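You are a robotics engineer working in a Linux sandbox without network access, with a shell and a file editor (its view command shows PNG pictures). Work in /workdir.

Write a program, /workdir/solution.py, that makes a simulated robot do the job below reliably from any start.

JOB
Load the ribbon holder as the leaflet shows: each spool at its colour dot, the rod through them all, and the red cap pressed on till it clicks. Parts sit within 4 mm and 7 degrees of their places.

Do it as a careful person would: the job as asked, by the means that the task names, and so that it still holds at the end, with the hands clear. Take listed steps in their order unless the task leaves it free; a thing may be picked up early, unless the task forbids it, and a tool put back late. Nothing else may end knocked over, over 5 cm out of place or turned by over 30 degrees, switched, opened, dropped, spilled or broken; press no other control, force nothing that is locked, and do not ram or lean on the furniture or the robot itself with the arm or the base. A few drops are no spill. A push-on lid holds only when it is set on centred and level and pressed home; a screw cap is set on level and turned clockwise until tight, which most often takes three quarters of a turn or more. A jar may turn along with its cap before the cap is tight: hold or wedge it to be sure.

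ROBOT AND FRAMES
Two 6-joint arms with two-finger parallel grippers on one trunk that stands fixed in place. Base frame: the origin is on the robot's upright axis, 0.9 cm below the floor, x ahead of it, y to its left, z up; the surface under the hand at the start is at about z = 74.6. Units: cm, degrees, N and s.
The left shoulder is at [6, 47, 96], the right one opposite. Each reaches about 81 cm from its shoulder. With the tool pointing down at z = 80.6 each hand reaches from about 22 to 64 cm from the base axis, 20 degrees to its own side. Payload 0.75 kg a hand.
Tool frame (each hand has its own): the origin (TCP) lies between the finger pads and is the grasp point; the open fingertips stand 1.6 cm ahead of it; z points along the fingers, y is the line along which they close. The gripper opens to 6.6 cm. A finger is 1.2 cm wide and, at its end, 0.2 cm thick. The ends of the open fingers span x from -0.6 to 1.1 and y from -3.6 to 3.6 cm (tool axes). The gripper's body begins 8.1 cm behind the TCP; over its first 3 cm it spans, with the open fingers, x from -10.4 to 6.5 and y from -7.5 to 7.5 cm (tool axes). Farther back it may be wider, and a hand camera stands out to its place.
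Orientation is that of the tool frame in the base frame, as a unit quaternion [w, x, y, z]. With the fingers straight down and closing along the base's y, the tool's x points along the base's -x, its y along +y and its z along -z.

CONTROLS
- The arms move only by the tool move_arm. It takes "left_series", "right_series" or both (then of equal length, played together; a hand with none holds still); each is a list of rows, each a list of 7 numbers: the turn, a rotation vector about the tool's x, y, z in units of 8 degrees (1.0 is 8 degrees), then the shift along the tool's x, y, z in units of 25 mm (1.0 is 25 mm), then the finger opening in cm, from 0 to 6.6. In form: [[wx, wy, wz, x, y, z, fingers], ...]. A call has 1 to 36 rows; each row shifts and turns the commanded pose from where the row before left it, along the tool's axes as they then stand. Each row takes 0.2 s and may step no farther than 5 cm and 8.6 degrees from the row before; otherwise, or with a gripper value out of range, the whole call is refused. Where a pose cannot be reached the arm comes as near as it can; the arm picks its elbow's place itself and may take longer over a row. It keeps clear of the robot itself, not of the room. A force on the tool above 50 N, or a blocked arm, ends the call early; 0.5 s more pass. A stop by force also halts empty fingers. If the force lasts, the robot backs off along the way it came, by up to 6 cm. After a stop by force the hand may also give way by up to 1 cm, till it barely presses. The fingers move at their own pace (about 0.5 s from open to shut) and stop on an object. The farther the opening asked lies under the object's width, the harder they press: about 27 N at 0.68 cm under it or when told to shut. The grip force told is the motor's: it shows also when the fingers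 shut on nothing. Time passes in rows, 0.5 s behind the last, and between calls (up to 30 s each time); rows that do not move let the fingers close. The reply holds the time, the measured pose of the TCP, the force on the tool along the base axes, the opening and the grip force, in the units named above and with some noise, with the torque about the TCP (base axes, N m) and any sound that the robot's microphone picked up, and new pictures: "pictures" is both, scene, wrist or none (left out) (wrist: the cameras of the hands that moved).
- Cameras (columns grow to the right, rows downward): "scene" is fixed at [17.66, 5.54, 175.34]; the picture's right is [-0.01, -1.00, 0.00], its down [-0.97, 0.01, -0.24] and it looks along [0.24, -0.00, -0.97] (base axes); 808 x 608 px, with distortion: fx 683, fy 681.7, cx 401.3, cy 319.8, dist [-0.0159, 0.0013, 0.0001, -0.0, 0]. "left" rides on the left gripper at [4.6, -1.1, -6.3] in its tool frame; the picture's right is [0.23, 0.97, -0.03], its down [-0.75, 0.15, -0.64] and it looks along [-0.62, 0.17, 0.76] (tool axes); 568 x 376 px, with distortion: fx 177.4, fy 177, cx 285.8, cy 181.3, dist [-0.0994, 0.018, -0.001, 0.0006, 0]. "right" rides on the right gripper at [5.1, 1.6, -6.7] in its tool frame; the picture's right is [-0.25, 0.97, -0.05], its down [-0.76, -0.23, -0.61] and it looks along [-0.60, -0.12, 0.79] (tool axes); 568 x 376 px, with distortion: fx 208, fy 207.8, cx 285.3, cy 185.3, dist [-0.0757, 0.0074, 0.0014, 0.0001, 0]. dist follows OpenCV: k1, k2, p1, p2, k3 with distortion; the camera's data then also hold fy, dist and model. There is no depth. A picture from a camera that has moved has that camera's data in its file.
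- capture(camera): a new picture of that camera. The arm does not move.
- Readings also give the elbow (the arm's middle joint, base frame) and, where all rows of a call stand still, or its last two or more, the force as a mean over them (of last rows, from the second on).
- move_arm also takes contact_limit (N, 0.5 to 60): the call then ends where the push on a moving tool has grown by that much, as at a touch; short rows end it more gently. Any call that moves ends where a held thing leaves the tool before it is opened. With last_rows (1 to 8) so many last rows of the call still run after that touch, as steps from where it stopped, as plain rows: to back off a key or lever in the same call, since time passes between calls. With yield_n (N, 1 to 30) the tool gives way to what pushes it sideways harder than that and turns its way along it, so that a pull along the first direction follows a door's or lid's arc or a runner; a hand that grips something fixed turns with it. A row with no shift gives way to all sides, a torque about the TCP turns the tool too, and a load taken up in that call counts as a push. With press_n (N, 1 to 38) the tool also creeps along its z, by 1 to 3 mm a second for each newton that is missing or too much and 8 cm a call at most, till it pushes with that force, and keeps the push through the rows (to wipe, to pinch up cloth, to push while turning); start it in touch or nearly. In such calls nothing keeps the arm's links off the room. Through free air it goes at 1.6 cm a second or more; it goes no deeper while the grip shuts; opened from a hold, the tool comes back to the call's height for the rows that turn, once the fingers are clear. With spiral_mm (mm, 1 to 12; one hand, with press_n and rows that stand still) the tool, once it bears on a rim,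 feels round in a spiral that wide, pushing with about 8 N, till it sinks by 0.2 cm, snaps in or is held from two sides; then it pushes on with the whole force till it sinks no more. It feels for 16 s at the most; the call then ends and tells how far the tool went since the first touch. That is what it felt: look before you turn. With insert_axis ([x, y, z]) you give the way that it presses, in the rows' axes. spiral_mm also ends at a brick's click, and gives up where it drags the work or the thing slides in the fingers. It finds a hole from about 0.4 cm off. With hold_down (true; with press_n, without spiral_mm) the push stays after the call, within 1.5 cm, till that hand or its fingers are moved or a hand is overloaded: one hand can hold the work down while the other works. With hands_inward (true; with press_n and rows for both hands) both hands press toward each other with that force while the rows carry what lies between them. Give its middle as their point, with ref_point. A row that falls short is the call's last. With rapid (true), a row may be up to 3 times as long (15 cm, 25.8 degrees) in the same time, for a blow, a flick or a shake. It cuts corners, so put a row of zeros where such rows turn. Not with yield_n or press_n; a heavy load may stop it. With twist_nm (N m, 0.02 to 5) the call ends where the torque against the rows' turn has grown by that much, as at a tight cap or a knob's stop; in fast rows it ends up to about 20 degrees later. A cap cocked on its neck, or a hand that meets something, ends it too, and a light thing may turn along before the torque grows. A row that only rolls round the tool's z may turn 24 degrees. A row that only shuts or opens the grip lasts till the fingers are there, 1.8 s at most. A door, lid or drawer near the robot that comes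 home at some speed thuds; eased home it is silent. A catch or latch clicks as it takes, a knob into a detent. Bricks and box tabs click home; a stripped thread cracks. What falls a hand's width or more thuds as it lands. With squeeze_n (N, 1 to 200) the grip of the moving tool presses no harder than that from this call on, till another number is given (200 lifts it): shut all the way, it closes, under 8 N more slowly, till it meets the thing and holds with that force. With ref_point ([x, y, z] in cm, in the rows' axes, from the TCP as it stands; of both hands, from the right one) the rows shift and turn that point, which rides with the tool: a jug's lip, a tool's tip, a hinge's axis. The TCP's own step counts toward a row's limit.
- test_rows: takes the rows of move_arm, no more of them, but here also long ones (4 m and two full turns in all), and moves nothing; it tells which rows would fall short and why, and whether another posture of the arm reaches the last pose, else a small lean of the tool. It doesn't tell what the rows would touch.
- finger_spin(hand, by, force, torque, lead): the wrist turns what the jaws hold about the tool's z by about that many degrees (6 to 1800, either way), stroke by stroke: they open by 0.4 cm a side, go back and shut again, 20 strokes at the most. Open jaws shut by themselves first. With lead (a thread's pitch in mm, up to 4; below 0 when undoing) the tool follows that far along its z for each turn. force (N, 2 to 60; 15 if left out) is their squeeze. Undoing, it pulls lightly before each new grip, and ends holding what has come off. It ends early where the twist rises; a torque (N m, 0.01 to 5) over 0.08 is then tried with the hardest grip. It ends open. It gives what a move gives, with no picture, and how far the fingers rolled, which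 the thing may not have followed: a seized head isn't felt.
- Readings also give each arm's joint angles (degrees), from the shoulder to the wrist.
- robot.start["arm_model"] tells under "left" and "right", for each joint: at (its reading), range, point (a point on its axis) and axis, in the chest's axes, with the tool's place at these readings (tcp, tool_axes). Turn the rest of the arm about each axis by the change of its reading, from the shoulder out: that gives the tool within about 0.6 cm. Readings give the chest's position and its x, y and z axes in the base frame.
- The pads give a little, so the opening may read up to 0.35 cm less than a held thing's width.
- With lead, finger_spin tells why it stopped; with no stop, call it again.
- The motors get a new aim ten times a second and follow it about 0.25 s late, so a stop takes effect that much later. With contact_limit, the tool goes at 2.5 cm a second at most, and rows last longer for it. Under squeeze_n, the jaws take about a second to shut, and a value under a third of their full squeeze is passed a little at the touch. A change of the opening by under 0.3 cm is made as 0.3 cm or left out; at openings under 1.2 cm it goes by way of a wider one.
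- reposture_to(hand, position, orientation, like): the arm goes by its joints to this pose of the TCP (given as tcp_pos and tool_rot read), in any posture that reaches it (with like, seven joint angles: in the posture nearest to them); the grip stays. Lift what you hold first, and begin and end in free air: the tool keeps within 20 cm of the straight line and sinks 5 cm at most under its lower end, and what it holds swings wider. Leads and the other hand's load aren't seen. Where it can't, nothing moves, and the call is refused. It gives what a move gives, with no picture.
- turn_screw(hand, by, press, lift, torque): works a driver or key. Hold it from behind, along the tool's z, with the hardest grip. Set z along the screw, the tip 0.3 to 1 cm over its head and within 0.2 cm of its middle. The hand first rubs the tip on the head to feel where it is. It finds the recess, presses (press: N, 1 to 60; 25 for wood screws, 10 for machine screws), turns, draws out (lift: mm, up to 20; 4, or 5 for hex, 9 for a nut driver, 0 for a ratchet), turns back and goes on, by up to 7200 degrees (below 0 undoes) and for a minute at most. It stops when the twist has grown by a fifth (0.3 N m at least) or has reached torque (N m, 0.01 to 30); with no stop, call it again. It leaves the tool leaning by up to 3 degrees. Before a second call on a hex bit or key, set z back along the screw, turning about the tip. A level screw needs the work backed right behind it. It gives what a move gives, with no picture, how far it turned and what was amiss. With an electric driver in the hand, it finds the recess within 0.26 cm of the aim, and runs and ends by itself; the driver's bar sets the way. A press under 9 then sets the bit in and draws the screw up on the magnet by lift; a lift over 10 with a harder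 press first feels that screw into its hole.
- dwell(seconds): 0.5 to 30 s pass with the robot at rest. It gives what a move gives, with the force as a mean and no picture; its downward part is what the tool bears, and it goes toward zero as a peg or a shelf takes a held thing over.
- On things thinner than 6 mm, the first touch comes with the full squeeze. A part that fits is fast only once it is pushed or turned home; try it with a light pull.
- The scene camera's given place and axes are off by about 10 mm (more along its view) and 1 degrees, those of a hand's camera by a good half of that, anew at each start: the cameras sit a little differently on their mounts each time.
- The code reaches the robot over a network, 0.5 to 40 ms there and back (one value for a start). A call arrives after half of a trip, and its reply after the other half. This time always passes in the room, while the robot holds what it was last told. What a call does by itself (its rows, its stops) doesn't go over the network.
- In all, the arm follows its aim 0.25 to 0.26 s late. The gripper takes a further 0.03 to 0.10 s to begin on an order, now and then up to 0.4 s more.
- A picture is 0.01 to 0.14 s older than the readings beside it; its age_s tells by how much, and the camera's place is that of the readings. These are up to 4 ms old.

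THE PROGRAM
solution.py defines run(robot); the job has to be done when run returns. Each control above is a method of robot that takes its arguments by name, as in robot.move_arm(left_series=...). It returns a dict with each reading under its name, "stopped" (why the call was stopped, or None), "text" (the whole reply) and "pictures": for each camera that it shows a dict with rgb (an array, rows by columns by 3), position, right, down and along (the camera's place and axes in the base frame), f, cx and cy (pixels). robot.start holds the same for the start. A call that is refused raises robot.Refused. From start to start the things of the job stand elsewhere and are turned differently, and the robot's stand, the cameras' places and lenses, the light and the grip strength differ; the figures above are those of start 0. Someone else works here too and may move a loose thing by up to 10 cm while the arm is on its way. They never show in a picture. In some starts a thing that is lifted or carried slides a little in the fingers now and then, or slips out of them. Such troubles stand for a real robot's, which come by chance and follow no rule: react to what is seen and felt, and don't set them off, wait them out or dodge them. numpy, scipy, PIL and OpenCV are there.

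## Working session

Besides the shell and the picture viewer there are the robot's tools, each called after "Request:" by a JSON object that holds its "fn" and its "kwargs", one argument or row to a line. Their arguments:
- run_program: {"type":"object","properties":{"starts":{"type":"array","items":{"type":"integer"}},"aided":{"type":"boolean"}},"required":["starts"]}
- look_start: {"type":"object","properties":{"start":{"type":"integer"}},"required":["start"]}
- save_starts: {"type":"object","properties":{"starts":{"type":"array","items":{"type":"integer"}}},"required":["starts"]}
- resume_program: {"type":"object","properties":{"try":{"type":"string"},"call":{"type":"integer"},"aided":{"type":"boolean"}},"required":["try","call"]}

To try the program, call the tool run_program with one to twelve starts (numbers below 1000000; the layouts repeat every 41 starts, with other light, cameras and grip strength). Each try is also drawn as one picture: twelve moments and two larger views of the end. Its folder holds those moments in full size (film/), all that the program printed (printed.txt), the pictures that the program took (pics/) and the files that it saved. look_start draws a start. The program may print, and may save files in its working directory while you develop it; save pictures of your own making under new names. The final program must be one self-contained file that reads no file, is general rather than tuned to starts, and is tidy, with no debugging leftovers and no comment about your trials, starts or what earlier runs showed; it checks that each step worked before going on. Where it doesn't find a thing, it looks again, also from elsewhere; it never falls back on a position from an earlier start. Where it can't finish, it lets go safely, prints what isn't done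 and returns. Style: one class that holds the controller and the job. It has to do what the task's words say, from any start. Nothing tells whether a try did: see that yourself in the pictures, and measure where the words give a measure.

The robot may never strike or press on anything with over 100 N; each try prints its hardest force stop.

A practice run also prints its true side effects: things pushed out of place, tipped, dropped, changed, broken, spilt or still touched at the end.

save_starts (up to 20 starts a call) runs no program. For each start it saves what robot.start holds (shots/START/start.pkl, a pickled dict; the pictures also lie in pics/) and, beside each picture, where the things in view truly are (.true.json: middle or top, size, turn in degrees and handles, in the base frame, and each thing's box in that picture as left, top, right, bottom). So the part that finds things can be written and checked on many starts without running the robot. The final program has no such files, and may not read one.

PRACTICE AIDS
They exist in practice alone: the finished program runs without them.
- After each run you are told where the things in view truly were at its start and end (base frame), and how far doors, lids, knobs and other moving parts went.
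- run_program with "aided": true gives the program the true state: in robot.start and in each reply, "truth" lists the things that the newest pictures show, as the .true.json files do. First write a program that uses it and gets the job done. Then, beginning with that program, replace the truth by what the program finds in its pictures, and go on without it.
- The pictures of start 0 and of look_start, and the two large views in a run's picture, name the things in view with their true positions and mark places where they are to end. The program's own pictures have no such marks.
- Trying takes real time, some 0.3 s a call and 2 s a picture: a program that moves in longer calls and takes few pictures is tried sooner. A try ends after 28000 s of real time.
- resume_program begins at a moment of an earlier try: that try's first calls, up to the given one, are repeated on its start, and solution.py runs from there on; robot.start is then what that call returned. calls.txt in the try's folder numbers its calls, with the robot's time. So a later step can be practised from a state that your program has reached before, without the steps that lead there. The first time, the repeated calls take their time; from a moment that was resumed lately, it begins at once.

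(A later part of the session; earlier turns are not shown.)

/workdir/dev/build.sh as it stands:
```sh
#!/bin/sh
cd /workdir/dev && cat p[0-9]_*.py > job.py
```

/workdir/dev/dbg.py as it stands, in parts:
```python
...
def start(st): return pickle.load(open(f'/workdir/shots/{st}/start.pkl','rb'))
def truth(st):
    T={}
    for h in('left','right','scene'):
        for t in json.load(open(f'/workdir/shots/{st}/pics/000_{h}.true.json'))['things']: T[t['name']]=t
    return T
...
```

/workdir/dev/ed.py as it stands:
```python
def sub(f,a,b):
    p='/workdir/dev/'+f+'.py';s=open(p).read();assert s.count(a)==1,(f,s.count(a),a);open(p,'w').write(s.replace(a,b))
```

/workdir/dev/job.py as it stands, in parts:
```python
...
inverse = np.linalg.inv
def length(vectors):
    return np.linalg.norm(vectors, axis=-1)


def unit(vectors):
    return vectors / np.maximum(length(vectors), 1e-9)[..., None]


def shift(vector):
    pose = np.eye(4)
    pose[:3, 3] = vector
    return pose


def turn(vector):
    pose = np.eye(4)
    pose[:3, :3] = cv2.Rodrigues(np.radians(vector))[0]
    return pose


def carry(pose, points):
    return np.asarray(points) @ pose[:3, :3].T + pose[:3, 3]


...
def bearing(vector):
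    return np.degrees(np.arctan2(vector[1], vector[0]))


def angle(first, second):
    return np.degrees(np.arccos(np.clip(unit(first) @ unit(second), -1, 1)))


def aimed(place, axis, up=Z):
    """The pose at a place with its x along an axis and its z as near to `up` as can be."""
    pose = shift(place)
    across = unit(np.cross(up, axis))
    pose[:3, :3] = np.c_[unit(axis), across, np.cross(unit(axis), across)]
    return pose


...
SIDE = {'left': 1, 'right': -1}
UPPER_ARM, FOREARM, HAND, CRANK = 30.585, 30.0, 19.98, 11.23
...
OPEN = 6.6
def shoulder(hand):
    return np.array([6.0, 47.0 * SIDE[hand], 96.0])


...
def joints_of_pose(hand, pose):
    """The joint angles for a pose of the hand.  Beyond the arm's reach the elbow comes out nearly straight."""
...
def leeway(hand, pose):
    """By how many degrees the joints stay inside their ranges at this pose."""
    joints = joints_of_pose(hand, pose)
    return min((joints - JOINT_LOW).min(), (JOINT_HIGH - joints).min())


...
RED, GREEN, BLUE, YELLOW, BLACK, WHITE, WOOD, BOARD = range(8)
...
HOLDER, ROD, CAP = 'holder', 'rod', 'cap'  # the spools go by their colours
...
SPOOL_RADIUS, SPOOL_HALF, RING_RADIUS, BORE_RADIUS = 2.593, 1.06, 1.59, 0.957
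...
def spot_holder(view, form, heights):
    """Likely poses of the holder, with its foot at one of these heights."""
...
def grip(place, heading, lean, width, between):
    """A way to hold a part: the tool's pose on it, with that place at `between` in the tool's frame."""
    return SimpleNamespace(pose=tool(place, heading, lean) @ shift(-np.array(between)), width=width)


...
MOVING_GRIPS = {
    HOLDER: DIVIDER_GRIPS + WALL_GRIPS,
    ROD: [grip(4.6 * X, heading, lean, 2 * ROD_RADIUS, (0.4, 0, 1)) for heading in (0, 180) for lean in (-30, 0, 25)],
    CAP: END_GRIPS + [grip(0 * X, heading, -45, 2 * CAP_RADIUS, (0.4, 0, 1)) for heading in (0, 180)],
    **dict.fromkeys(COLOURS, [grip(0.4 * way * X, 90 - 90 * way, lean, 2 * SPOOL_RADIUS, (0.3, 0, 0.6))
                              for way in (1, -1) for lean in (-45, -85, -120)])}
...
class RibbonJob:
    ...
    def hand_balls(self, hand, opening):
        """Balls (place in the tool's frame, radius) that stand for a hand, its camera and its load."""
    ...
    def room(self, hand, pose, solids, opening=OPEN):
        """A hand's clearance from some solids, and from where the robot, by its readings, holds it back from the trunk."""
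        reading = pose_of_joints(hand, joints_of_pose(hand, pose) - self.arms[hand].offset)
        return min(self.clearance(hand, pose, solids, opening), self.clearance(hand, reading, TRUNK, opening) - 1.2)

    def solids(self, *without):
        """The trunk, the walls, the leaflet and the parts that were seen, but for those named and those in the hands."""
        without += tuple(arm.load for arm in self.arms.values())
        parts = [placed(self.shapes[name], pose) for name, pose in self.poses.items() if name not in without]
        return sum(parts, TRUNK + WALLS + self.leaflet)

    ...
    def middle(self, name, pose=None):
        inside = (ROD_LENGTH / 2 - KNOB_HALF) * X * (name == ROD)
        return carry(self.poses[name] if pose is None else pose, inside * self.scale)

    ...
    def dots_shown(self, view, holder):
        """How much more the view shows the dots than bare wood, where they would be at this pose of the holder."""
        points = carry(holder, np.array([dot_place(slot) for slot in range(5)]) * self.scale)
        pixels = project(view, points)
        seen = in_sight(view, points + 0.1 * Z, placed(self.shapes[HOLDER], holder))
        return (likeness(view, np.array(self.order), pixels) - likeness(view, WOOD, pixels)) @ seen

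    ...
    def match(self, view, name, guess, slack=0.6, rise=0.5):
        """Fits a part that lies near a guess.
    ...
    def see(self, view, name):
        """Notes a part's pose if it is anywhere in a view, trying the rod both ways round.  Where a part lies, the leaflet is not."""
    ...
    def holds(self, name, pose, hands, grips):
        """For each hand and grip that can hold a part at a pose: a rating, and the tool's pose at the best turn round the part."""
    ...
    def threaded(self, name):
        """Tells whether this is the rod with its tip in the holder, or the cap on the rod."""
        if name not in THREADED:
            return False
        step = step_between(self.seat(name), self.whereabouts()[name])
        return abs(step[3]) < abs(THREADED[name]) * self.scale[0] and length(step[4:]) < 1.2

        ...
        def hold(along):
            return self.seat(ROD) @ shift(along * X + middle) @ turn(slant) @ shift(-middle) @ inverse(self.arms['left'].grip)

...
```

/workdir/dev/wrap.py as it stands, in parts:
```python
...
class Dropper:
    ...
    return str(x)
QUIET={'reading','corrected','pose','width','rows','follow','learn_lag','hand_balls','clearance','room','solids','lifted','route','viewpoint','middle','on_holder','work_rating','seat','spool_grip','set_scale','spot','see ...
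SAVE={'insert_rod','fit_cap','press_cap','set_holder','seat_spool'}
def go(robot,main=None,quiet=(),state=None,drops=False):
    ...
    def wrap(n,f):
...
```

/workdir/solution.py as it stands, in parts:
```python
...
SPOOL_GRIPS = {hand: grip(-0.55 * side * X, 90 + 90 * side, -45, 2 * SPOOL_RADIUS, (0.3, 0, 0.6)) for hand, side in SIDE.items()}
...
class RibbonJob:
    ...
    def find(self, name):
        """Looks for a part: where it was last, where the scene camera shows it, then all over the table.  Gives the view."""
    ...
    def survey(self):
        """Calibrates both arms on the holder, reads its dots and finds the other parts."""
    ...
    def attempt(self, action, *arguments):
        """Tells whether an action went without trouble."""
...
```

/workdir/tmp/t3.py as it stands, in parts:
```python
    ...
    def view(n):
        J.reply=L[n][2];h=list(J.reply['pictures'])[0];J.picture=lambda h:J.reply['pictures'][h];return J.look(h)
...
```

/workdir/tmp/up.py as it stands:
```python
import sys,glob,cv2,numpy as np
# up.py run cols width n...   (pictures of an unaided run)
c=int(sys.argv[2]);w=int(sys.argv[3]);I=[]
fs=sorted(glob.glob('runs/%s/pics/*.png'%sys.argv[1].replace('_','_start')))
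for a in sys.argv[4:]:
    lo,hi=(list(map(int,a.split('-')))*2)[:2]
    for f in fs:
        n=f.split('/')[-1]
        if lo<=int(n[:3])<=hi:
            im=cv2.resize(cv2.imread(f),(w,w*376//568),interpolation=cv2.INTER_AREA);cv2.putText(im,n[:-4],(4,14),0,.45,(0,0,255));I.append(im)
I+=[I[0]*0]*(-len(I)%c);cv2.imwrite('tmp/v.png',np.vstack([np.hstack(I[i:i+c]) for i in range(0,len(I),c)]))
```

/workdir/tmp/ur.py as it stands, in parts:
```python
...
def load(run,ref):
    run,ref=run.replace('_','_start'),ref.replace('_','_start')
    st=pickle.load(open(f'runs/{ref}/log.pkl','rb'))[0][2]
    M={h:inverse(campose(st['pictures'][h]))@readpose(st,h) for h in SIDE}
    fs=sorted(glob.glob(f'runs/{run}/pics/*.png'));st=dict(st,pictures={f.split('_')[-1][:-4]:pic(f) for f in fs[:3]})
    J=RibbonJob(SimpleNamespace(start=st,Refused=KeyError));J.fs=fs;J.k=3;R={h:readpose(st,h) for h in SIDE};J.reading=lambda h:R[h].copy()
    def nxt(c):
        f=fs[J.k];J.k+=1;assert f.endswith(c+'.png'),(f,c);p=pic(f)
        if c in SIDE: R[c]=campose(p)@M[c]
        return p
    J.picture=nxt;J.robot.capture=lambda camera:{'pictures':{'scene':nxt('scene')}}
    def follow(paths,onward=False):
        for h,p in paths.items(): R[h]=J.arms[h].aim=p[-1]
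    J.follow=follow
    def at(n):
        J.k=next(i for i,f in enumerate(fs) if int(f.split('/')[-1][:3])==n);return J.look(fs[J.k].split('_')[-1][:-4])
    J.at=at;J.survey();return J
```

View /workdir/tmp/v.png

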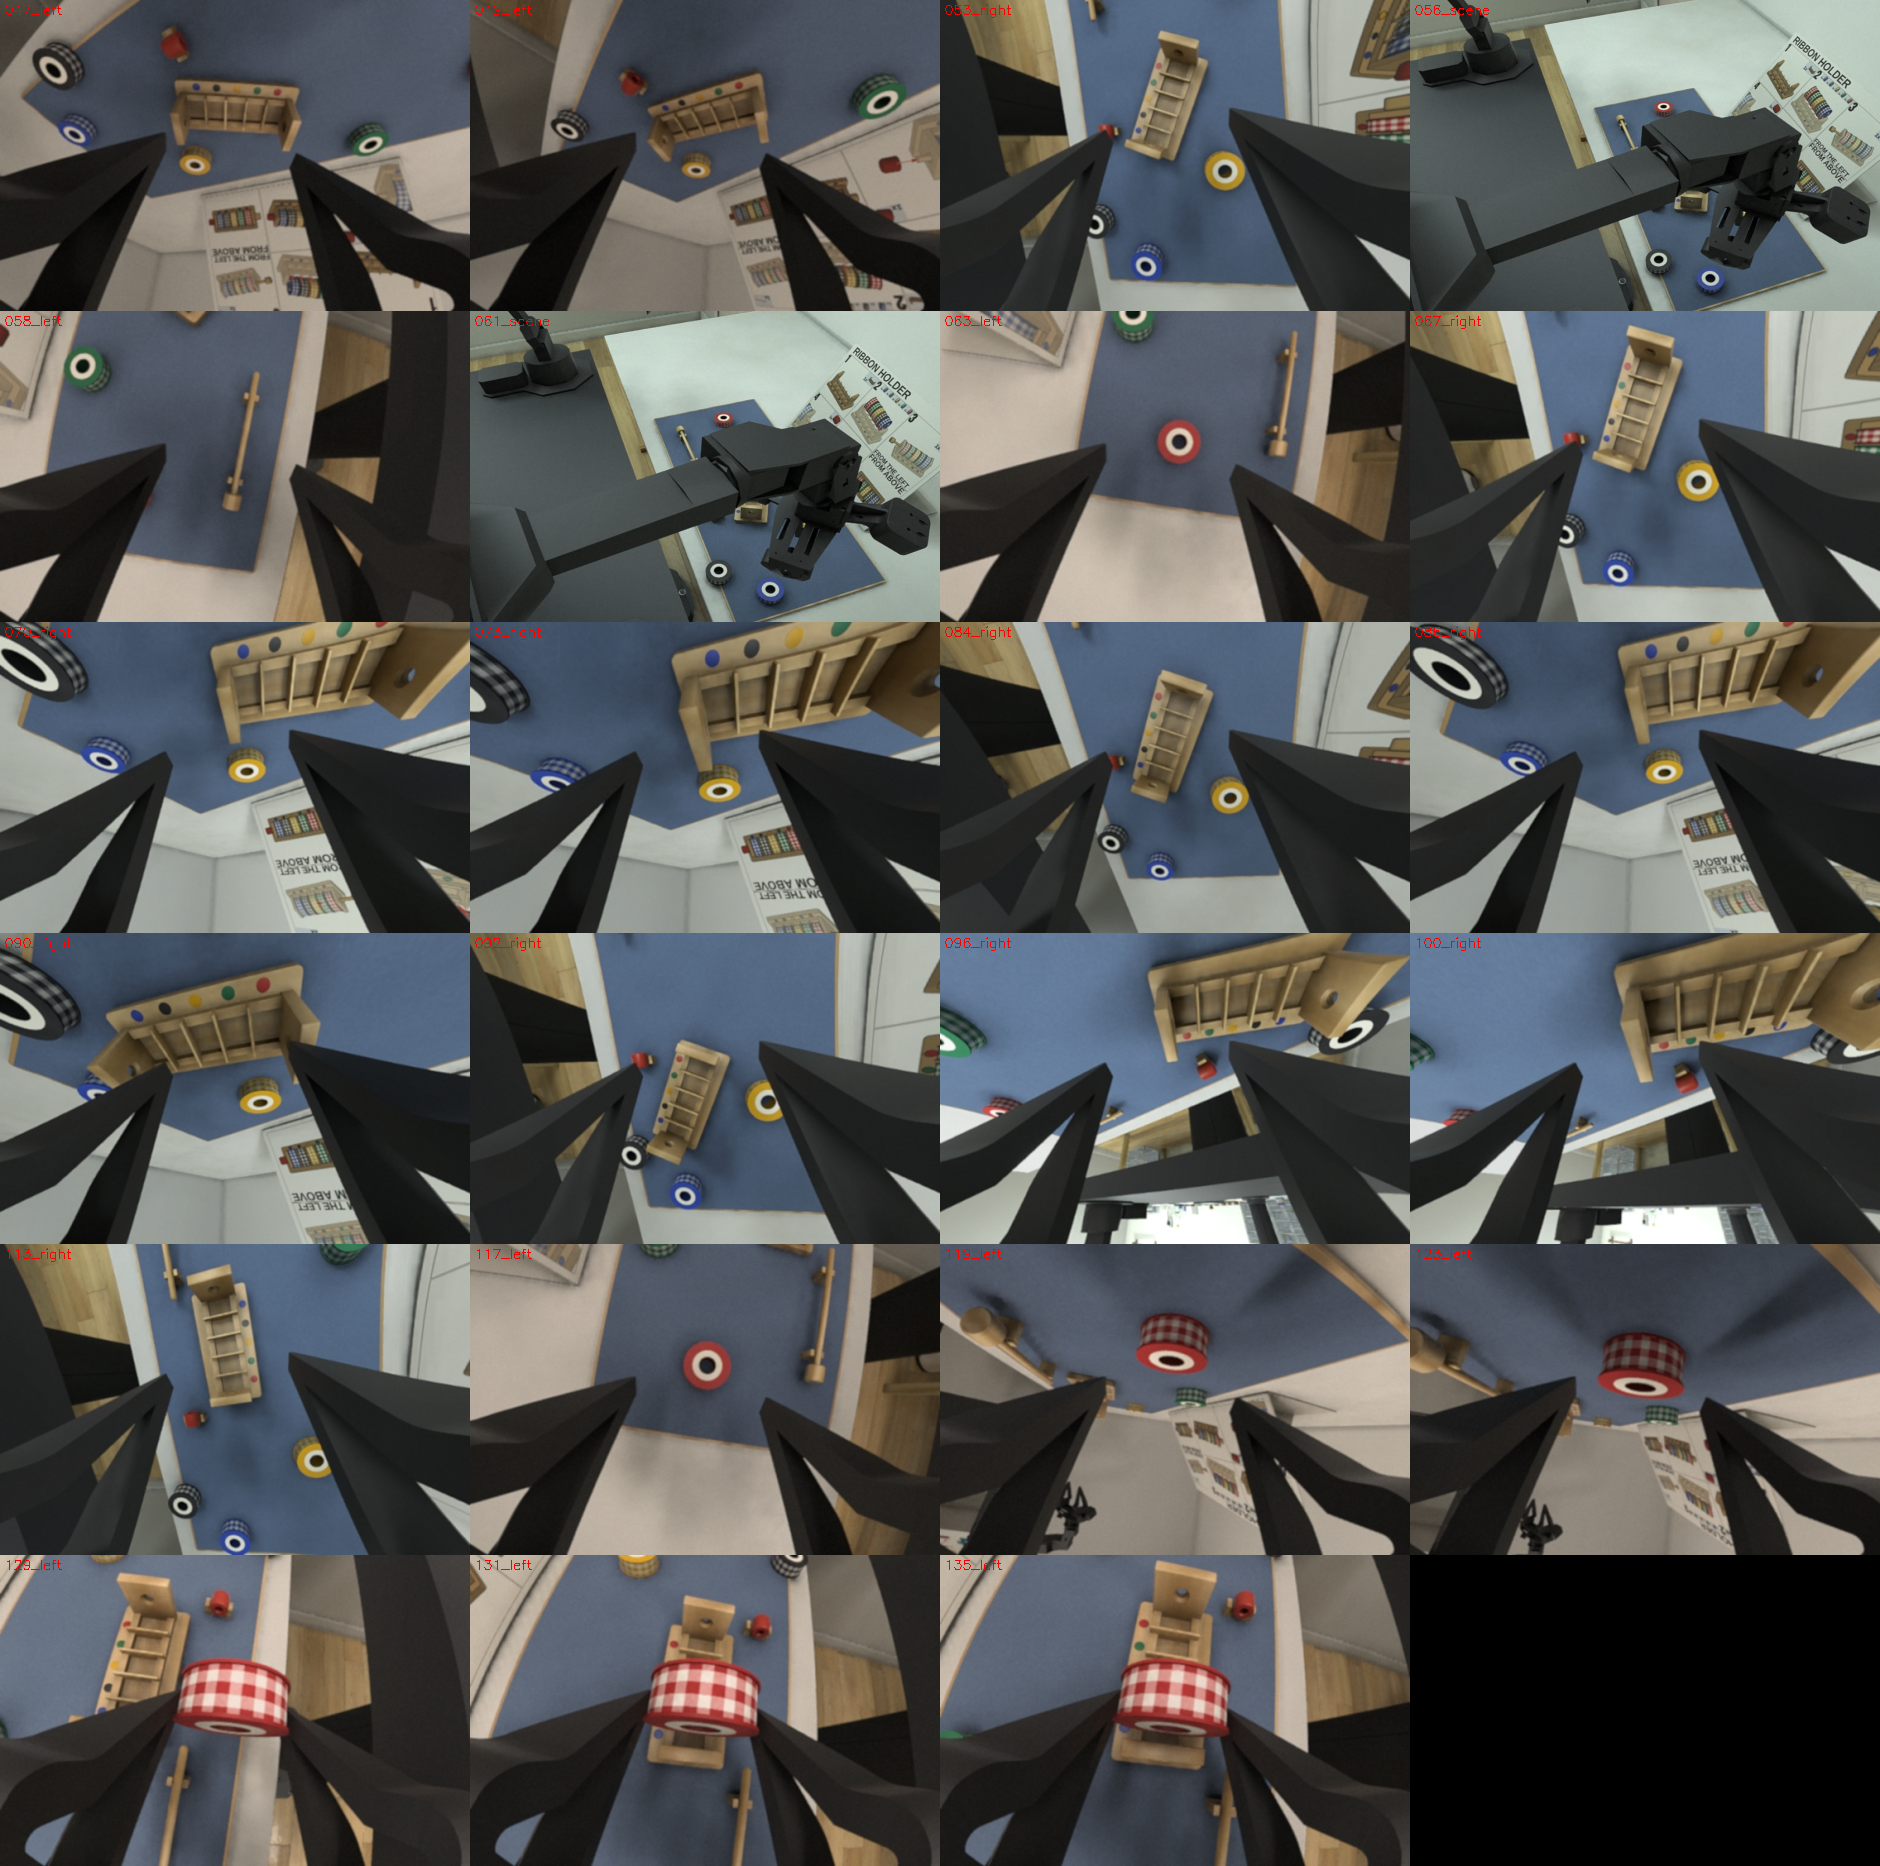

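Request:
{"fn": "save_starts", "kwargs": {
  "starts": [407,411]
}}

```text
shots/407: start.pkl, pics/000_scene.true.json, pics/000_right.true.json, pics/000_left.true.json
shots/411: start.pkl, pics/000_scene.true.json, pics/000_right.true.json, pics/000_left.true.json
```

```bash
cd /workdir && rm -f tmp/v.png; python3 tmp/up.py 031_411 5 380 58 60 67-84 143-155; sed -n 1,102p dev/p4_spot.py
```

```text
# ---------------------------------------------------------------- first guesses, from plan views of the table

CELL = 0.25
GROUND = (grid((40, 75, 0), CELL) + 50 * X).reshape(round(80 / CELL) + 1, -1, 3)
SPOOL_SLANTS = [turn(heading * Z) @ turn(pitch * Y)
                for heading, pitch in [(0, -90), *product(range(0, 360, 30), (-60, -30)), *product(range(0, 180, 15), [0])]]
CAP_SLANTS = [turn(90 * Y), turn(-90 * Y), *(turn(heading * Z) for heading in range(0, 360, 15))]
# How a spool that has missed its seat may lie from there: on the holder's rails, or leaning over a divider.
PERCHES = [shift((0, across, 1.2)) for across in (-1.5, 0, 1.5)] + [shift((0.8 * way, 0, 0.5)) @ turn(20 * way * Y) for way in (1, -1)]


def plan_view(view, height):
    """The paint of each cell of a level plane as the view shows it; -1 where it is hidden."""
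    points = GROUND + height * Z
    pixels = project(view, points)
    return np.where(in_sight(view, points), np.argmax([sample(paint, pixels) for paint in view.paints], 0), -1)


def ring(inner, outer):
    radius = length(grid((outer, outer), CELL))
    return ((radius >= inner) & (radius <= outer)).astype(np.uint8).reshape(round(np.sqrt(len(radius))), -1)


def cover(mask, inner, outer):
    """The share of a ring round each cell that a mask covers."""
    return cv2.filter2D(mask.astype(np.float32), -1, ring(inner, outer) / ring(inner, outer).sum())


def cleaned(mask, gap, speck):
    closed = cv2.morphologyEx(mask.astype(np.uint8), cv2.MORPH_CLOSE, ring(0, gap))
    return cv2.morphologyEx(closed, cv2.MORPH_OPEN, ring(0, speck))


def patches(mask, plan):
    """The rectangles round a mask's patches, largest first, and how much of what borders each is the board."""
    found = []
    for contour in sorted(cv2.findContours(mask, cv2.RETR_EXTERNAL, cv2.CHAIN_APPROX_NONE)[0], key=cv2.contourArea)[:-13:-1]:
        corners = cv2.boxPoints(cv2.minAreaRect(GROUND[contour[:, 0, 1], contour[:, 0, 0], :2].astype(np.float32)))
        short, long = sorted(np.diff(corners[:3], axis=0), key=length)
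        inside = cv2.drawContours(np.zeros_like(mask), [contour], 0, 1, -1)
        border = plan[(cv2.dilate(inside, ring(0, 1.5)) > cv2.dilate(inside, ring(0, 0.5))) & (plan >= 0)]
        found.append(SimpleNamespace(place=np.r_[corners.mean(0), 0], heading=bearing(long), long=length(long),
                                     short=length(short), on_board=(border == BOARD).sum() / max(len(border), 1)))
    return found


def best_search(view, form, guesses, shifts, solids=()):
    return max((search(view, form, guess, shifts, solids) for guess in guesses), key=lambda result: result[1])[0]


def spot_holder(view, form, heights):
    """Likely poses of the holder, with its foot at one of these heights."""
    eye, level = view.pose[:3, 3], np.mean(heights)
    plan, found = plan_view(view, level + 2), []
    for patch in patches(cleaned((plan >= 0) & (plan != BOARD), 0.25, 2), plan) + patches(cleaned(plan == WOOD, 0.75, 1.25), plan):
        if 9 < patch.long < 30 and patch.short < 18 and patch.on_board > 0.5:
            place = patch.place + level * Z
            depths = np.outer((np.array(heights) - level) / (level - eye[2]), place - eye)
            guesses = [shift(place) @ turn((patch.heading + twist) * Z) for twist in range(-15, 16, 5)]
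            found.append(best_search(view, form, guesses, (depths[:, None] + grid((1.6, 1.6, 0), 0.4)).reshape(-1, 3)))
    return found


def spot_ring(view, colour, height):
    """The likely pose of a spool that lies flat: a white ring on a disc of its colour."""
    plan = plan_view(view, height + SPOOL_HALF)
    score = cover(plan == colour, 1.8, 2.4) * (cover(plan == WHITE, 1.05, 1.5) - cover(plan == WHITE, 0, 0.6))
    return [aimed(GROUND.reshape(-1, 3)[score.argmax()] + height * Z, Z, X)] if score.max() > 0.2 else []


def spot_drum(view, form, height, slants):
    """Likely poses of a spool or the cap, in one of these slants, at patches of its colour and size."""
    plan, size = plan_view(view, height), 2 * length(form.edges[:, :3]).max()
    found = [patch for patch in patches(cleaned(plan == form.solids[0][1], 0.5, 0.25), plan)
             if patch.short > 1.2 and 0.6 * size < patch.long < 1.6 * size]
    return [best_search(view, form, shift(patch.place + height * Z) @ slants, grid((1, 1, 0), 0.25) * size / 5)
            for patch in sorted(found, key=lambda patch: -patch.on_board)[:2]]


def checks_shown(view, spool):
    """How strongly a view shows the ribbon's checks where a spool at this pose has them."""
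    facing = aimed(spool[:3, 3], spool[:3, 0], view.pose[:3, 3] - spool[:3, 3])
    band = carry(facing, SPOOL_RADIUS * spokes(120)[18:42] + grid((0.6, 0, 0), 0.1)[:, None])
    changes = length(np.diff(np.log(sample(view.light, project(view, band)) + 0.02), axis=1))
    return np.percentile(np.median(changes, 1), 25)


def hole_shown(view, cap):
    """Over 0 if the view shows a dark hole where the cap has one at this pose, and under 0 if it shows a plain face."""
    rings = -CAP_HALF * X + np.array([0.05, 0.2, 0.7])[:, None, None] * spokes(12)
    brightness = sample(view.brightness, project(view, carry(cap, rings)))
    facing = np.clip(4 * unit(cap[:3, 3] - view.pose[:3, 3]) @ cap[:3, 0] - 1.2, 0, 1)
    return facing * np.clip(np.percentile(brightness[2], 25) - brightness[:2].min() - 0.13, -0.15, 0.15)


def match_cap(view, form, guess, solids):
    """How well a view shows the cap's outline and its hole near a guess, and the pose at which it does."""
    start, _ = search(view, form, guess, grid((1.4, 1.4, 0), 0.1), solids, 2)
    found = fit([view], form, start, np.array([0.01, 1, 4, 0.3, 0.3, 0.3]), solids, (4, 2))
    return found.share + 3 * hole_shown(view, found.pose), found.pose
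```

View /workdir/tmp/v.png

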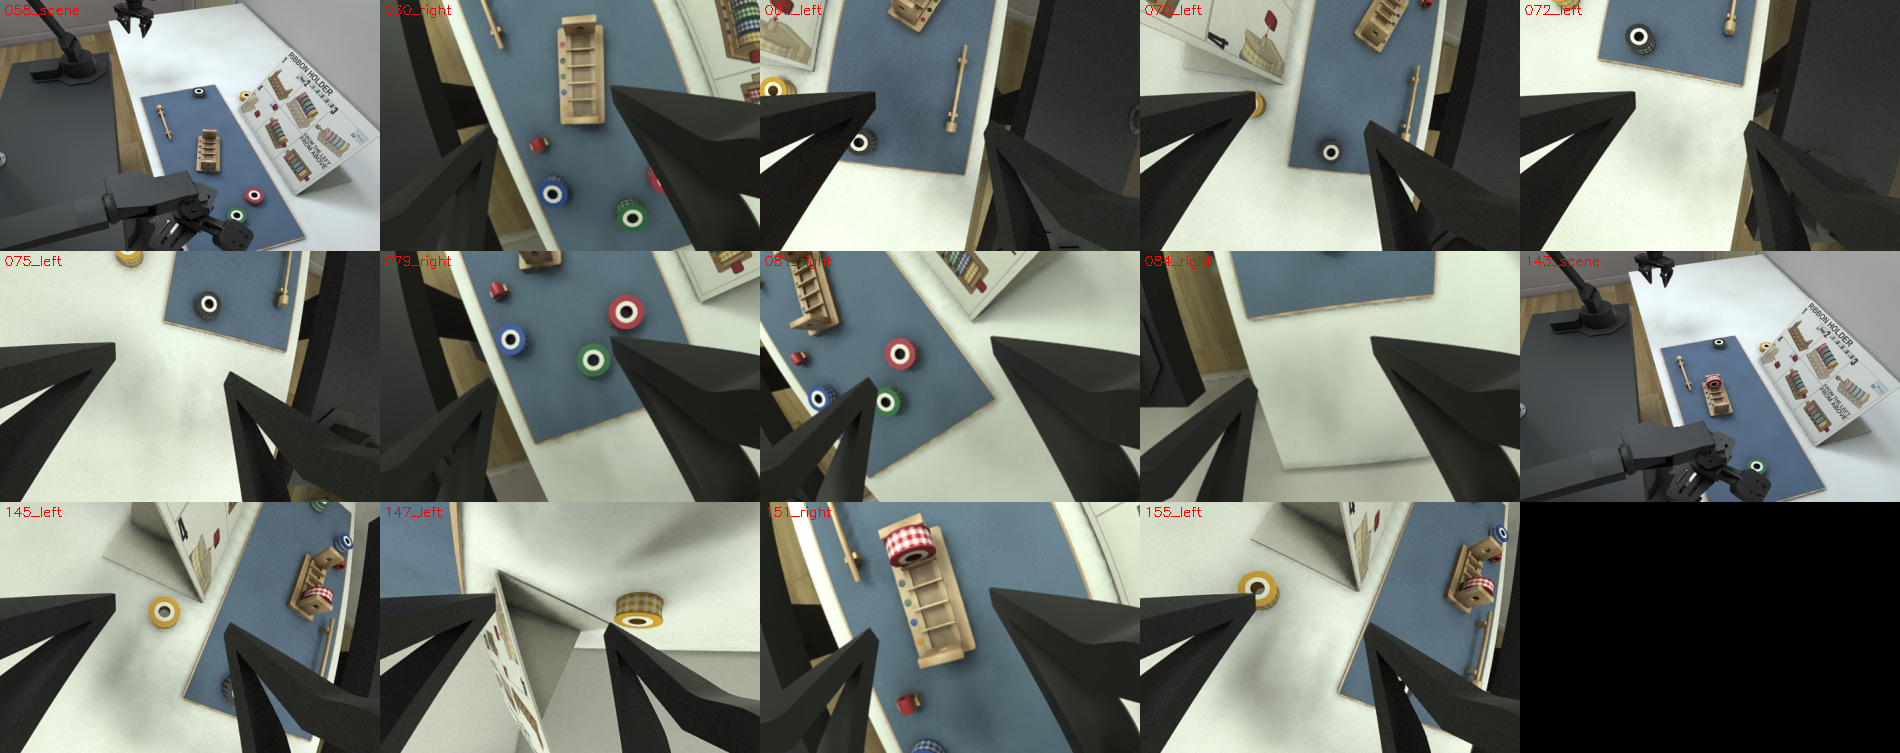

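```bash
cd /workdir && cat > tmp/e4.py <<'EOF'
import sys; sys.path.insert(0,'/workdir/dev')
from ed import sub
sub('p6_look','''            return [max((pose, pose @ turn(180 * Z)), key=lambda pose: self.dots_shown(view, pose))
                    for pose in spot_holder(view, form, [floor])]
''','''            return [self.right_way_round(view, name, self.match(view, name, pose).pose) for pose in spot_holder(view, form, [floor])]
''')
sub('p6_look','''    def spot(self, view, name):
''','''    def right_way_round(self, view, name, pose):
        """The pose of the holder or the rod as it is or turned end for end, whichever a view shows better."""
        ways = pose, pose @ shift(2 * self.middle(name, np.eye(4))) @ turn(180 * Z)
        if name == HOLDER:
            return max(ways, key=lambda way: self.dots_shown(view, way))
        return max((self.match(view, name, way) for way in ways), key=lambda found: found.count).pose

    def spot(self, view, name):
''')
sub('p6_look','''        if name == ROD and not self.threaded(ROD):
            ways = self.poses[ROD], self.poses[ROD] @ shift(2 * self.middle(ROD, np.eye(4))) @ turn(180 * Z)
            self.poses[ROD] = max((self.match(view, ROD, way) for way in ways), key=lambda found: found.count).pose
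''','''        if name in (HOLDER, ROD) and not self.threaded(name):
            self.poses[name] = self.right_way_round(view, name, self.poses[name])
''')
sub('p6_look','anywhere in a view, trying the rod both ways round.','anywhere in a view.')
sub('p6_look','''            for x, y in product((0, -20, -40, 20, 40), (-6, 12)):
''','''            for x, y in [*product((0, -20, -40, 20, 40), (-6, 12)), *product((-30, 30), (22, 2))]:
''')
sub('p5_ctrl','''[grip(0.4 * way * X, 90 - 90 * way, lean, 2 * SPOOL_RADIUS, (0.3, 0, 0.6))
                              for way in (1, -1) for lean in (-45, -85, -120)])}''','''[grip(0.4 * way * X, 90 - 90 * way, lean, 2 * SPOOL_RADIUS, (0.3, 0, depth))
                              for way in (1, -1) for lean, depth in ((-34, 1.1), (-45, 0.6), (-85, 0.6), (-120, 0.6))])}''')
sub('p8_grip','''            if angle(hold[:3, 2], -Z) > 50 or''','''            if angle(hold[:3, 2], -Z) > (57 if hold[2, 0] < 0 else 50) or''')
EOF
python3 tmp/e4.py && sh dev/build.sh && sed -i "s|    st=pickle.load(open(f'runs/{ref}/log.pkl','rb'))\[0\]\[2\]|    st=start(ref) if ref.isdigit() else pickle.load(open(f'runs/{ref}/log.pkl','rb'))[0][2]|; s|J.at=at;J.survey()|J.at=at;J.find=lambda n:None;J.attempt=lambda *a:False;J.survey()|" tmp/ur.py && cat > tmp/t4.py <<'EOF'
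import sys;sys.path.insert(0,'tmp')
from ur import *
J=load('031_407','407')
for n in (67,84,92,113,145,175,206,241,270,361):
    v=J.at(n);ok=J.see(v,HOLDER);H=J.poses[HOLDER];print(n,ok,H[:3,3],round(bearing(H[:3,0])),round(J.dots_shown(v,H),2),round(J.dots_shown(v,H@turn(180*Z)),2))
J=load('031_411','411');print(J.see(J.at(145),YELLOW),J.see(J.at(155),YELLOW),J.poses[YELLOW][:3,3],J.board[:3,3])
for k,(r,h) in J.holds(YELLOW,J.poses[YELLOW],SIDE,MOVING_GRIPS[YELLOW]).items():
    b=J.hand_balls(k[0],OPEN);print(k,r,joints_of_pose(k[0],h),J.room(k[0],h,J.solids(YELLOW)),np.sort(carry(h,b[:,:3])[:,2]-b[:,3]-J.poses[YELLOW][2,3]+SPOOL_HALF)[:6])
pickle.dump({k:v for k,v in J.__dict__.items() if k in('arms','scale','board','leaflet','order','shapes','poses','casts')},open('tmp/s411.pkl','wb'))
EOF
OMP_NUM_THREADS=1 python3 tmp/t4.py
```

```text
67 True [ 41.43 -11.04  71.53] -118 2.09 -3.0
84 True [ 40.65 -11.76  71.51] -119 2.67 -2.76
92 True [ 37.42 -19.97  71.49] -119 2.67 -2.69
113 True [38.36 -4.14 71.51] 90 1.62 -2.93
145 True [38.37 -4.03 71.52] 90 1.75 -1.62
175 True [38.32 -4.15 71.51] 90 1.55 -1.21
206 True [38.32 -4.17 71.53] 90 1.31 -0.88
241 True [38.36 -4.13 71.53] 90 1.42 -1.22
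270 True [38.36 -4.15 71.54] 90 1.18 -0.64
361 True [39.52 -4.52 71.64] 88 0.0 -0.69
True True [75.9  20.12 81.26] [45.84 -8.42 80.87]
```

```bash
cd /workdir && cat > tmp/t5.py <<'EOF'
import sys;sys.path.insert(0,'dev')
from dbg import *
J=RibbonJob(SimpleNamespace(start=start(411)));J.__dict__.update(pickle.load(open('tmp/s411.pkl','rb')))
P=J.poses[YELLOW];print(P[:3,0],carry(inverse(J.board),P[:3,3]));P=aimed(P[:3,3],P[:3,0],X)
for i,w in enumerate(MOVING_GRIPS[YELLOW]):
  for s in range(0,360,10):
    h=P@turn(s*X)@w.pose;sp=length(carry(h,-HAND*Z)-shoulder('left'))
    if h[2,2]<0 and sp<61.5: print(i,s,round(bearing(h[:3,2])),'lean',round(angle(h[:3,2],-Z),1),'span',round(sp,1),'ease',round(min(leeway('left',x) for x in(h,shift(8*Z)@h)),1),joints_of_pose('left',h),'room',round(J.room('left',h,J.solids(YELLOW)),1))
EOF
python3 tmp/t5.py; python3 -c "
import pickle
s=pickle.load(open('/workdir/shots/411/start.pkl','rb'));m=s['arm_model']['left'];print([j['range'] for j in (m['joints'] if 'joints' in m else m.values()) if isinstance(j,dict)])"
```

```text
[0. 0. 1.] [-26.51  31.87   0.39]
0 130 -50 lean 56.0 span 60.4 ease -8.3 [ 12.99  76.35  20.54  46.51  43.76 -59.89] room 4.1
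0 140 -40 lean 55.9 span 58.9 ease 0.5 [ 15.48  67.51  38.48  46.32  28.67 -56.64] room 3.7
0 150 -30 lean 55.9 span 57.9 ease 3.8 [ 18.29  64.2   45.2   33.34  18.14 -38.37] room 3.0
0 160 -20 lean 55.8 span 57.7 ease -0.1 [21.28 63.33 46.94 -3.67 13.94  4.53] room 1.9
0 170 -10 lean 55.8 span 58.1 ease 3.4 [ 24.24  64.59  44.34 -36.44  19.76  43.13] room 0.8
0 180 0 lean 55.7 span 59.1 ease -0.5 [ 27.    68.49  36.35 -46.39  31.03  58.15] room -0.6
0 190 10 lean 55.7 span 60.8 ease -8.2 [ 29.41  76.25  20.54 -47.22  45.46  62.13] room -2.1
1 150 -30 lean 44.9 span 60.8 ease -5.7 [ 18.85  73.73  20.54  12.1   42.07 -16.77] room 2.4
1 160 -20 lean 44.8 span 60.6 ease -5.7 [21.2  73.72 20.54 -0.96 40.93  1.79] room 1.5
1 170 -10 lean 44.8 span 60.9 ease -5.7 [ 23.54  73.71  20.54 -13.81  42.59  20.15] room 0.3
[]
```

```bash
cd /workdir && python3 -c "
import pickle
s=pickle.load(open('/workdir/shots/411/start.pkl','rb'));print(str(s['arm_model']['left'])[:1300])"; python3 - <<'EOF'
import re,glob,numpy as np,pickle
# all moves of loose things that were followed by 'is not where it was' or happened far from any hand
for f in sorted(glob.glob('runs/0[123]*/log.pkl')):
    if f[5:8]<'015': continue
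    L=pickle.load(open(f,'rb'));first={};out={};touched=set()
    for n,(c,k,d) in enumerate(L):
        for t in d.get('truth') or []:
            nm=t['name'];p=np.array(t['centre'])
            if nm in touched or 'board' in nm or 'leaf' in nm: continue
            first.setdefault(nm,p)
            if 'left_tcp_pos' in d and min(np.linalg.norm(p-d[h+'_tcp_pos']) for h in('left','right'))<(8.6 if 'holder' in nm or nm=='ribbon rod' else 2.5): touched.add(nm);continue
            if np.linalg.norm(p-first[nm])>2: out[nm]=p
    for nm,p in out.items():
        q=first[nm];print(f[5:-8].replace('start',''),nm.replace('ribbon ',''),q[:2],p[:2],'d',round(np.linalg.norm(p-q),1),'dz',round(p[2]-q[2],1),'reach',round(min(np.hypot(p[0]-6,p[1]-s) for s in(47,-47)),1))
EOF
```

```text
{'at': [60.78, 19.73, 0.0, 61.66, 0.06, 99.89, 60.48], 'range': [[-175.0, 175.0], [-104.0, 70.0], [0.0, 0.0], [2.0, 178.0], [-175.0, 175.0], [-105.0, 126.0], [-175.0, 175.0]], 'point': [[6.0, 47.0, -4.81], [6.0, 47.0, 0.0], [6.0, 47.0, 0.0], [13.68, 33.27, 26.23], [23.33, 16.01, 29.22], [28.16, 7.38, 30.72], [28.03, 7.58, 20.25]], 'axis': [[0.0, 0.0, -1.0], [0.8728, 0.4882, 0.0], [0.0, 0.0, 0.0], [0.8728, 0.4882, 0.0], [-0.4826, 0.8629, -0.1498], [0.8728, 0.488, -0.0011], [0.0118, -0.019, 0.9998]], 'slides': [False, False, False, False, False, False, False], 'tcp': [27.93, 7.76, 10.75], 'tool_axes': [[-0.9999, 0.0045, 0.0111], [0.0047, 0.9998, 0.0189], [-0.011, 0.019, -0.9998]]}
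015_20 blue spool [ 34.6 -26.2] [ 43.4 -26. ] d 8.8 dz 0.0 reach 42.9
015_20 rod [36.4 21.3] [45.6 -4.6] d 27.6 dz 2.0 reach 58.0
015_23 holder [50.5  0.1] [57.  -4.5] d 8.0 dz 0.0 reach 66.4
015_24 rod [24.3 21.4] [37.  4.] d 21.6 dz 1.9 reach 53.0
015_26 black spool [48.2  6.4] [43.5 -1. ] d 8.8 dz 0.0 reach 59.3
015_9 rod [43.9 15.5] [50.7  1.5] d 15.7 dz 1.8 reach 63.8
016_34 red spool [60.4  7.3] [61.4 12.7] d 5.5 dz 0.0 reach 65.2
016_34 rod [39.9 10.6] [61.2  3. ] d 22.7 dz -1.7 reach 70.6
018_106 blue spool [ 28.4 -15.6] [34.6 -9.8] d 8.5 dz 0.0 reach 46.9
018_107 green spool [ 35.4 -26.8] [ 38.  -31.2] d 5.1 dz 0.0 reach 35.7
018_107 rod [35.4  9.1] [43.6 -2.7] d 14.5 dz 1.9 reach 58.1
020_147 rod [24.3 21.4] [36.8  3.2] d 22.2 dz 1.9 reach 53.5
021_110 blue spool [ 33.9 -31.7] [ 30.1 -24.8] d 7.9 dz 0.0 reach 32.8
022_12 green spool [ 42.8 -13.6] [ 52.3 -10.7] d 9.9 dz 0.0 reach 58.8
022_12 rod [29.3 22.9] [29.  22.9] d 3.0 dz 3.0 reach 33.3
022_55 blue spool [ 59.8 -40. ] [ 62.8 -35.3] d 5.6 dz 0.0 reach 58.0
023_206 rod [34.6  8.2] [45.2 -6. ] d 17.8 dz 1.8 reach 56.7
023_207 blue spool [55.3 23.9] [61.4 23.7] d 6.1 dz 0.0 reach 60.1
023_207 rod [40.9 20.3] [47.9  0. ] d 21.5 dz 1.8 reach 63.0
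023_208 holder [48.7 -2.3] [50.9 -8.4] d 6.5 dz 0.0 reach 59.2
023_211 holder [50.6 -2.3] [50.8  5.8] d 8.1 dz 0.0 reach 60.9
023_211 rod [36.9 11. ] [48.2  0.9] d 15.3 dz 1.9 reach 62.5
023_212 blue spool [ 34.9 -23.8] [ 39.  -20.8] d 5.1 dz 0.0 reach 42.1
024_214 black spool [ 39.5 -15.6] [ 46.4 -21.9] d 9.3 dz 0.0 reach 47.6
024_214 rod [43.9 15.5] [50.7  2.8] d 14.5 dz 2.0 reach 62.9
024_218 holder [46.8 -1.4] [41.6  1.4] d 5.9 dz 0.0 reach 57.9
024_222 green spool [ 53.1 -23. ] [ 59.8 -16.6] d 9.3 dz 0.0 reach 61.8
024_222 yellow spool [47.2 36.6] [37.3  7.7] d 30.7 dz 3.5 reach 50.2
024_234 rod [33.1 19.4] [44.9  3.6] d 19.8 dz 1.8 reach 58.3
025_235 rod [33.8 15.1] [46.9 15.9] d 13.4 dz 2.5 reach 51.4
025_239 green spool [ 51.9 -29.5] [ 43.3 -29.3] d 8.6 dz 0.0 reach 41.3
025_239 rod [39.9 10.6] [46.6 -2.2] d 14.6 dz 1.8 reach 60.5
025_241 green spool [57.3 18.9] [54. 11.] d 8.6 dz 0.0 reach 60.0
025_241 rod [38.2 19.7] [45.7  6.9] d 14.9 dz 1.7 reach 56.4
025_242 rod [28.6 22.2] [41.6  1.4] d 24.6 dz 1.8 reach 57.9
026_261 yellow spool [ 40.3 -48.7] [ 45.8 -46.1] d 6.1 dz 0.0 reach 39.8
026_330 holder [50.6 -0.9] [49.7 -5.9] d 5.1 dz 0.0 reach 60.0
027_19 holder [ 44.7 -15.4] [ 43.7 -21.8] d 6.5 dz 0.0 reach 45.3
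027_244 rod [34.8 14.3] [42.1  0. ] d 16.2 dz 1.9 reach 59.3
027_261 red spool [ 21.1 -38.6] [ 28.8 -44.6] d 9.8 dz 0.0 reach 22.9
027_33 yellow spool [57.3 20.6] [61.9 17.1] d 5.8 dz -0.4 reach 63.4
029_403 rod [39.9 10.6] [47.3 -2.4] d 15.1 dz 1.8 reach 60.8
030_106 blue spool [ 28.4 -15.6] [ 31.9 -12. ] d 5.0 dz 0.0 reach 43.5
030_247 holder [46.  -8.8] [38.  -7.7] d 8.1 dz 0.0 reach 50.7
030_247 rod [34.6  8.2] [42.4 -8. ] d 18.1 dz 1.8 reach 53.3
030_248 red spool [ 39.9 -17. ] [ 40.5 -22.1] d 5.1 dz 0.0 reach 42.5
030_248 rod [40.9 20.3] [50.4  3.1] d 19.7 dz 1.9 reach 62.4
030_403 rod [39.9 10.6] [47.6 -2.3] d 15.1 dz 1.8 reach 61.1
```

```bash
cd /workdir && cat > tmp/t6.py <<'EOF'
import sys;sys.path.insert(0,'dev')
from dbg import *
for z in (70.5,76,81.3):
  for lean,depth,bx in ((45,.6,0),(45,1.1,0),(50,1.1,0),(53,1.1,0),(45,1.1,1),(50,1.1,1),(53,1.1,1),(56,1.1,1)):
    w=grip(.4*X,0,lean-90,5,(.3,0,depth));ok=[]
    for r in np.arange(60,80,.5):
        best=[]
        for b in (-20,-25):
            P=aimed(np.r_[6+r*np.cos(np.radians(b)),47+r*np.sin(np.radians(b)),z],Z,X)
            best.append(max(min(leeway('left',x) for x in(h,h@shift(-3*unit(Z+bx*X)),h@shift(-6*unit(Z+bx*X)),shift(8*Z)@h)) for h in(P@turn(s*X)@w.pose for s in range(100,220,10))))
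        ok.append('#' if min(best)>1 else '+' if max(best)>1 else '.')
    print(z,lean,depth,bx,''.join(ok),60+.5*''.join(ok).rfind('#'))
EOF
python3 tmp/t6.py; python3 - <<'EOF'
import sys;sys.path.insert(0,'/workdir/dev')
from dbg import *
import glob
R=[]
for s in range(41):
    if not os.path.exists(f'/workdir/shots/{s}'): continue
    for n,t in truth(s).items():
        if 'spool' in n: p=t['centre'];R.append((round(min(np.hypot(p[0]-6,p[1]-q) for q in(47,-47)),1),p[2],s))
print(len(R),[(float(a),b,c) for a,b,c in sorted(R)[-22:]])
EOF
```

```text
70.5 45 0.6 0 #################+...................... 68.0
70.5 45 1.1 0 ##################+..................... 68.5
70.5 50 1.1 0 ##################++.................... 68.5
70.5 53 1.1 0 ##################++.................... 68.5
70.5 45 1.1 1 ##################++.................... 68.5
70.5 50 1.1 1 ##################++.................... 68.5
70.5 53 1.1 1 ##################++.................... 68.5
70.5 56 1.1 1 ##################+..................... 68.5
76 45 0.6 0 #########################............... 72.0
76 45 1.1 0 ##########################.............. 72.5
76 50 1.1 0 #########################+.............. 72.0
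76 53 1.1 0 #########################+.............. 72.0
76 45 1.1 1 ##########################.............. 72.5
76 50 1.1 1 ###########################............. 73.0
76 53 1.1 1 #########################++............. 72.0
76 56 1.1 1 ##########################+............. 72.5
81.3 45 0.6 0 ############################............ 73.5
81.3 45 1.1 0 #############################........... 74.0
81.3 50 1.1 0 ###############################......... 75.0
81.3 53 1.1 0 ##############################+......... 74.5
81.3 45 1.1 1 #############################........... 74.0
81.3 50 1.1 1 ###############################......... 75.0
81.3 53 1.1 1 ################################........ 75.5
81.3 56 1.1 1 ################################+....... 75.5
199 [(60.1, 73.9, 10), (60.3, 73.1, 17), (60.8, 78.2, 8), (61.1, 73.9, 10), (62.4, 71.5, 5), (62.8, 80.5, 31), (62.9, 75.9, 29), (63.5, 81.5, 13), (64.0, 72.0, 38), (64.1, 71.3, 11), (64.8, 81.5, 13), (64.9, 70.1, 3), (65.9, 78.5, 14), (66.4, 73.1, 17), (66.4, 81.0, 18), (66.7, 76.5, 19), (67.2, 78.6, 36), (67.3, 79.6, 34), (67.7, 71.4, 9), (68.3, 81.3, 1), (68.4, 81.0, 18), (68.6, 71.4, 9)]
```

```bash
cd /workdir && cat > tmp/e5.py <<'EOF'
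import sys; sys.path.insert(0,'/workdir/dev')
from ed import sub
sub('p5_ctrl','((-34, 1.1),','((-40, 1.1),')
sub('p8_grip','(57 if hold[2, 0] < 0 else 50)','52')
sub('p8_grip','if ease > 1:','if ease > -1:')
EOF
python3 tmp/e5.py && sh dev/build.sh && OMP_NUM_THREADS=1 python3 tmp/t4.py | tail -2; cat > tmp/stub_far.py <<'EOF'
import sys; sys.path.insert(0,'/workdir/dev')
import wrap
from wrap import *
def main(J):
    n=int(os.getcwd().split('start')[-1])
    if n<400:
        J.survey()
        for c in sorted((c for c in COLOURS if c in J.poses),key=lambda c:-min(length(J.middle(c)-shoulder(h)) for h in SIDE))[:2]:
            J.find(c);print('Trouble FAR',c,J.attempt(J.lay_ready,c,list(SIDE),list(SPOOL_GRIPS.values()),MOVING_GRIPS[c][::4]))
    J.run()
def run(robot):
    wrap.go(robot,main)
EOF
cp tmp/stub_far.py solution.py; sed -i "s/'play','stays'}/'play','stays','match','right_way_round'}/" dev/wrap.py
```

```text
True True [75.9  20.12 81.26] [45.84 -8.42 80.87]
('left', 0) 0.3186277951941353 [21.24 66.2  37.64 -1.68 26.36  2.54] 1.756475666893948 [0.7  0.74 1.2  1.24 1.55 1.59]
```

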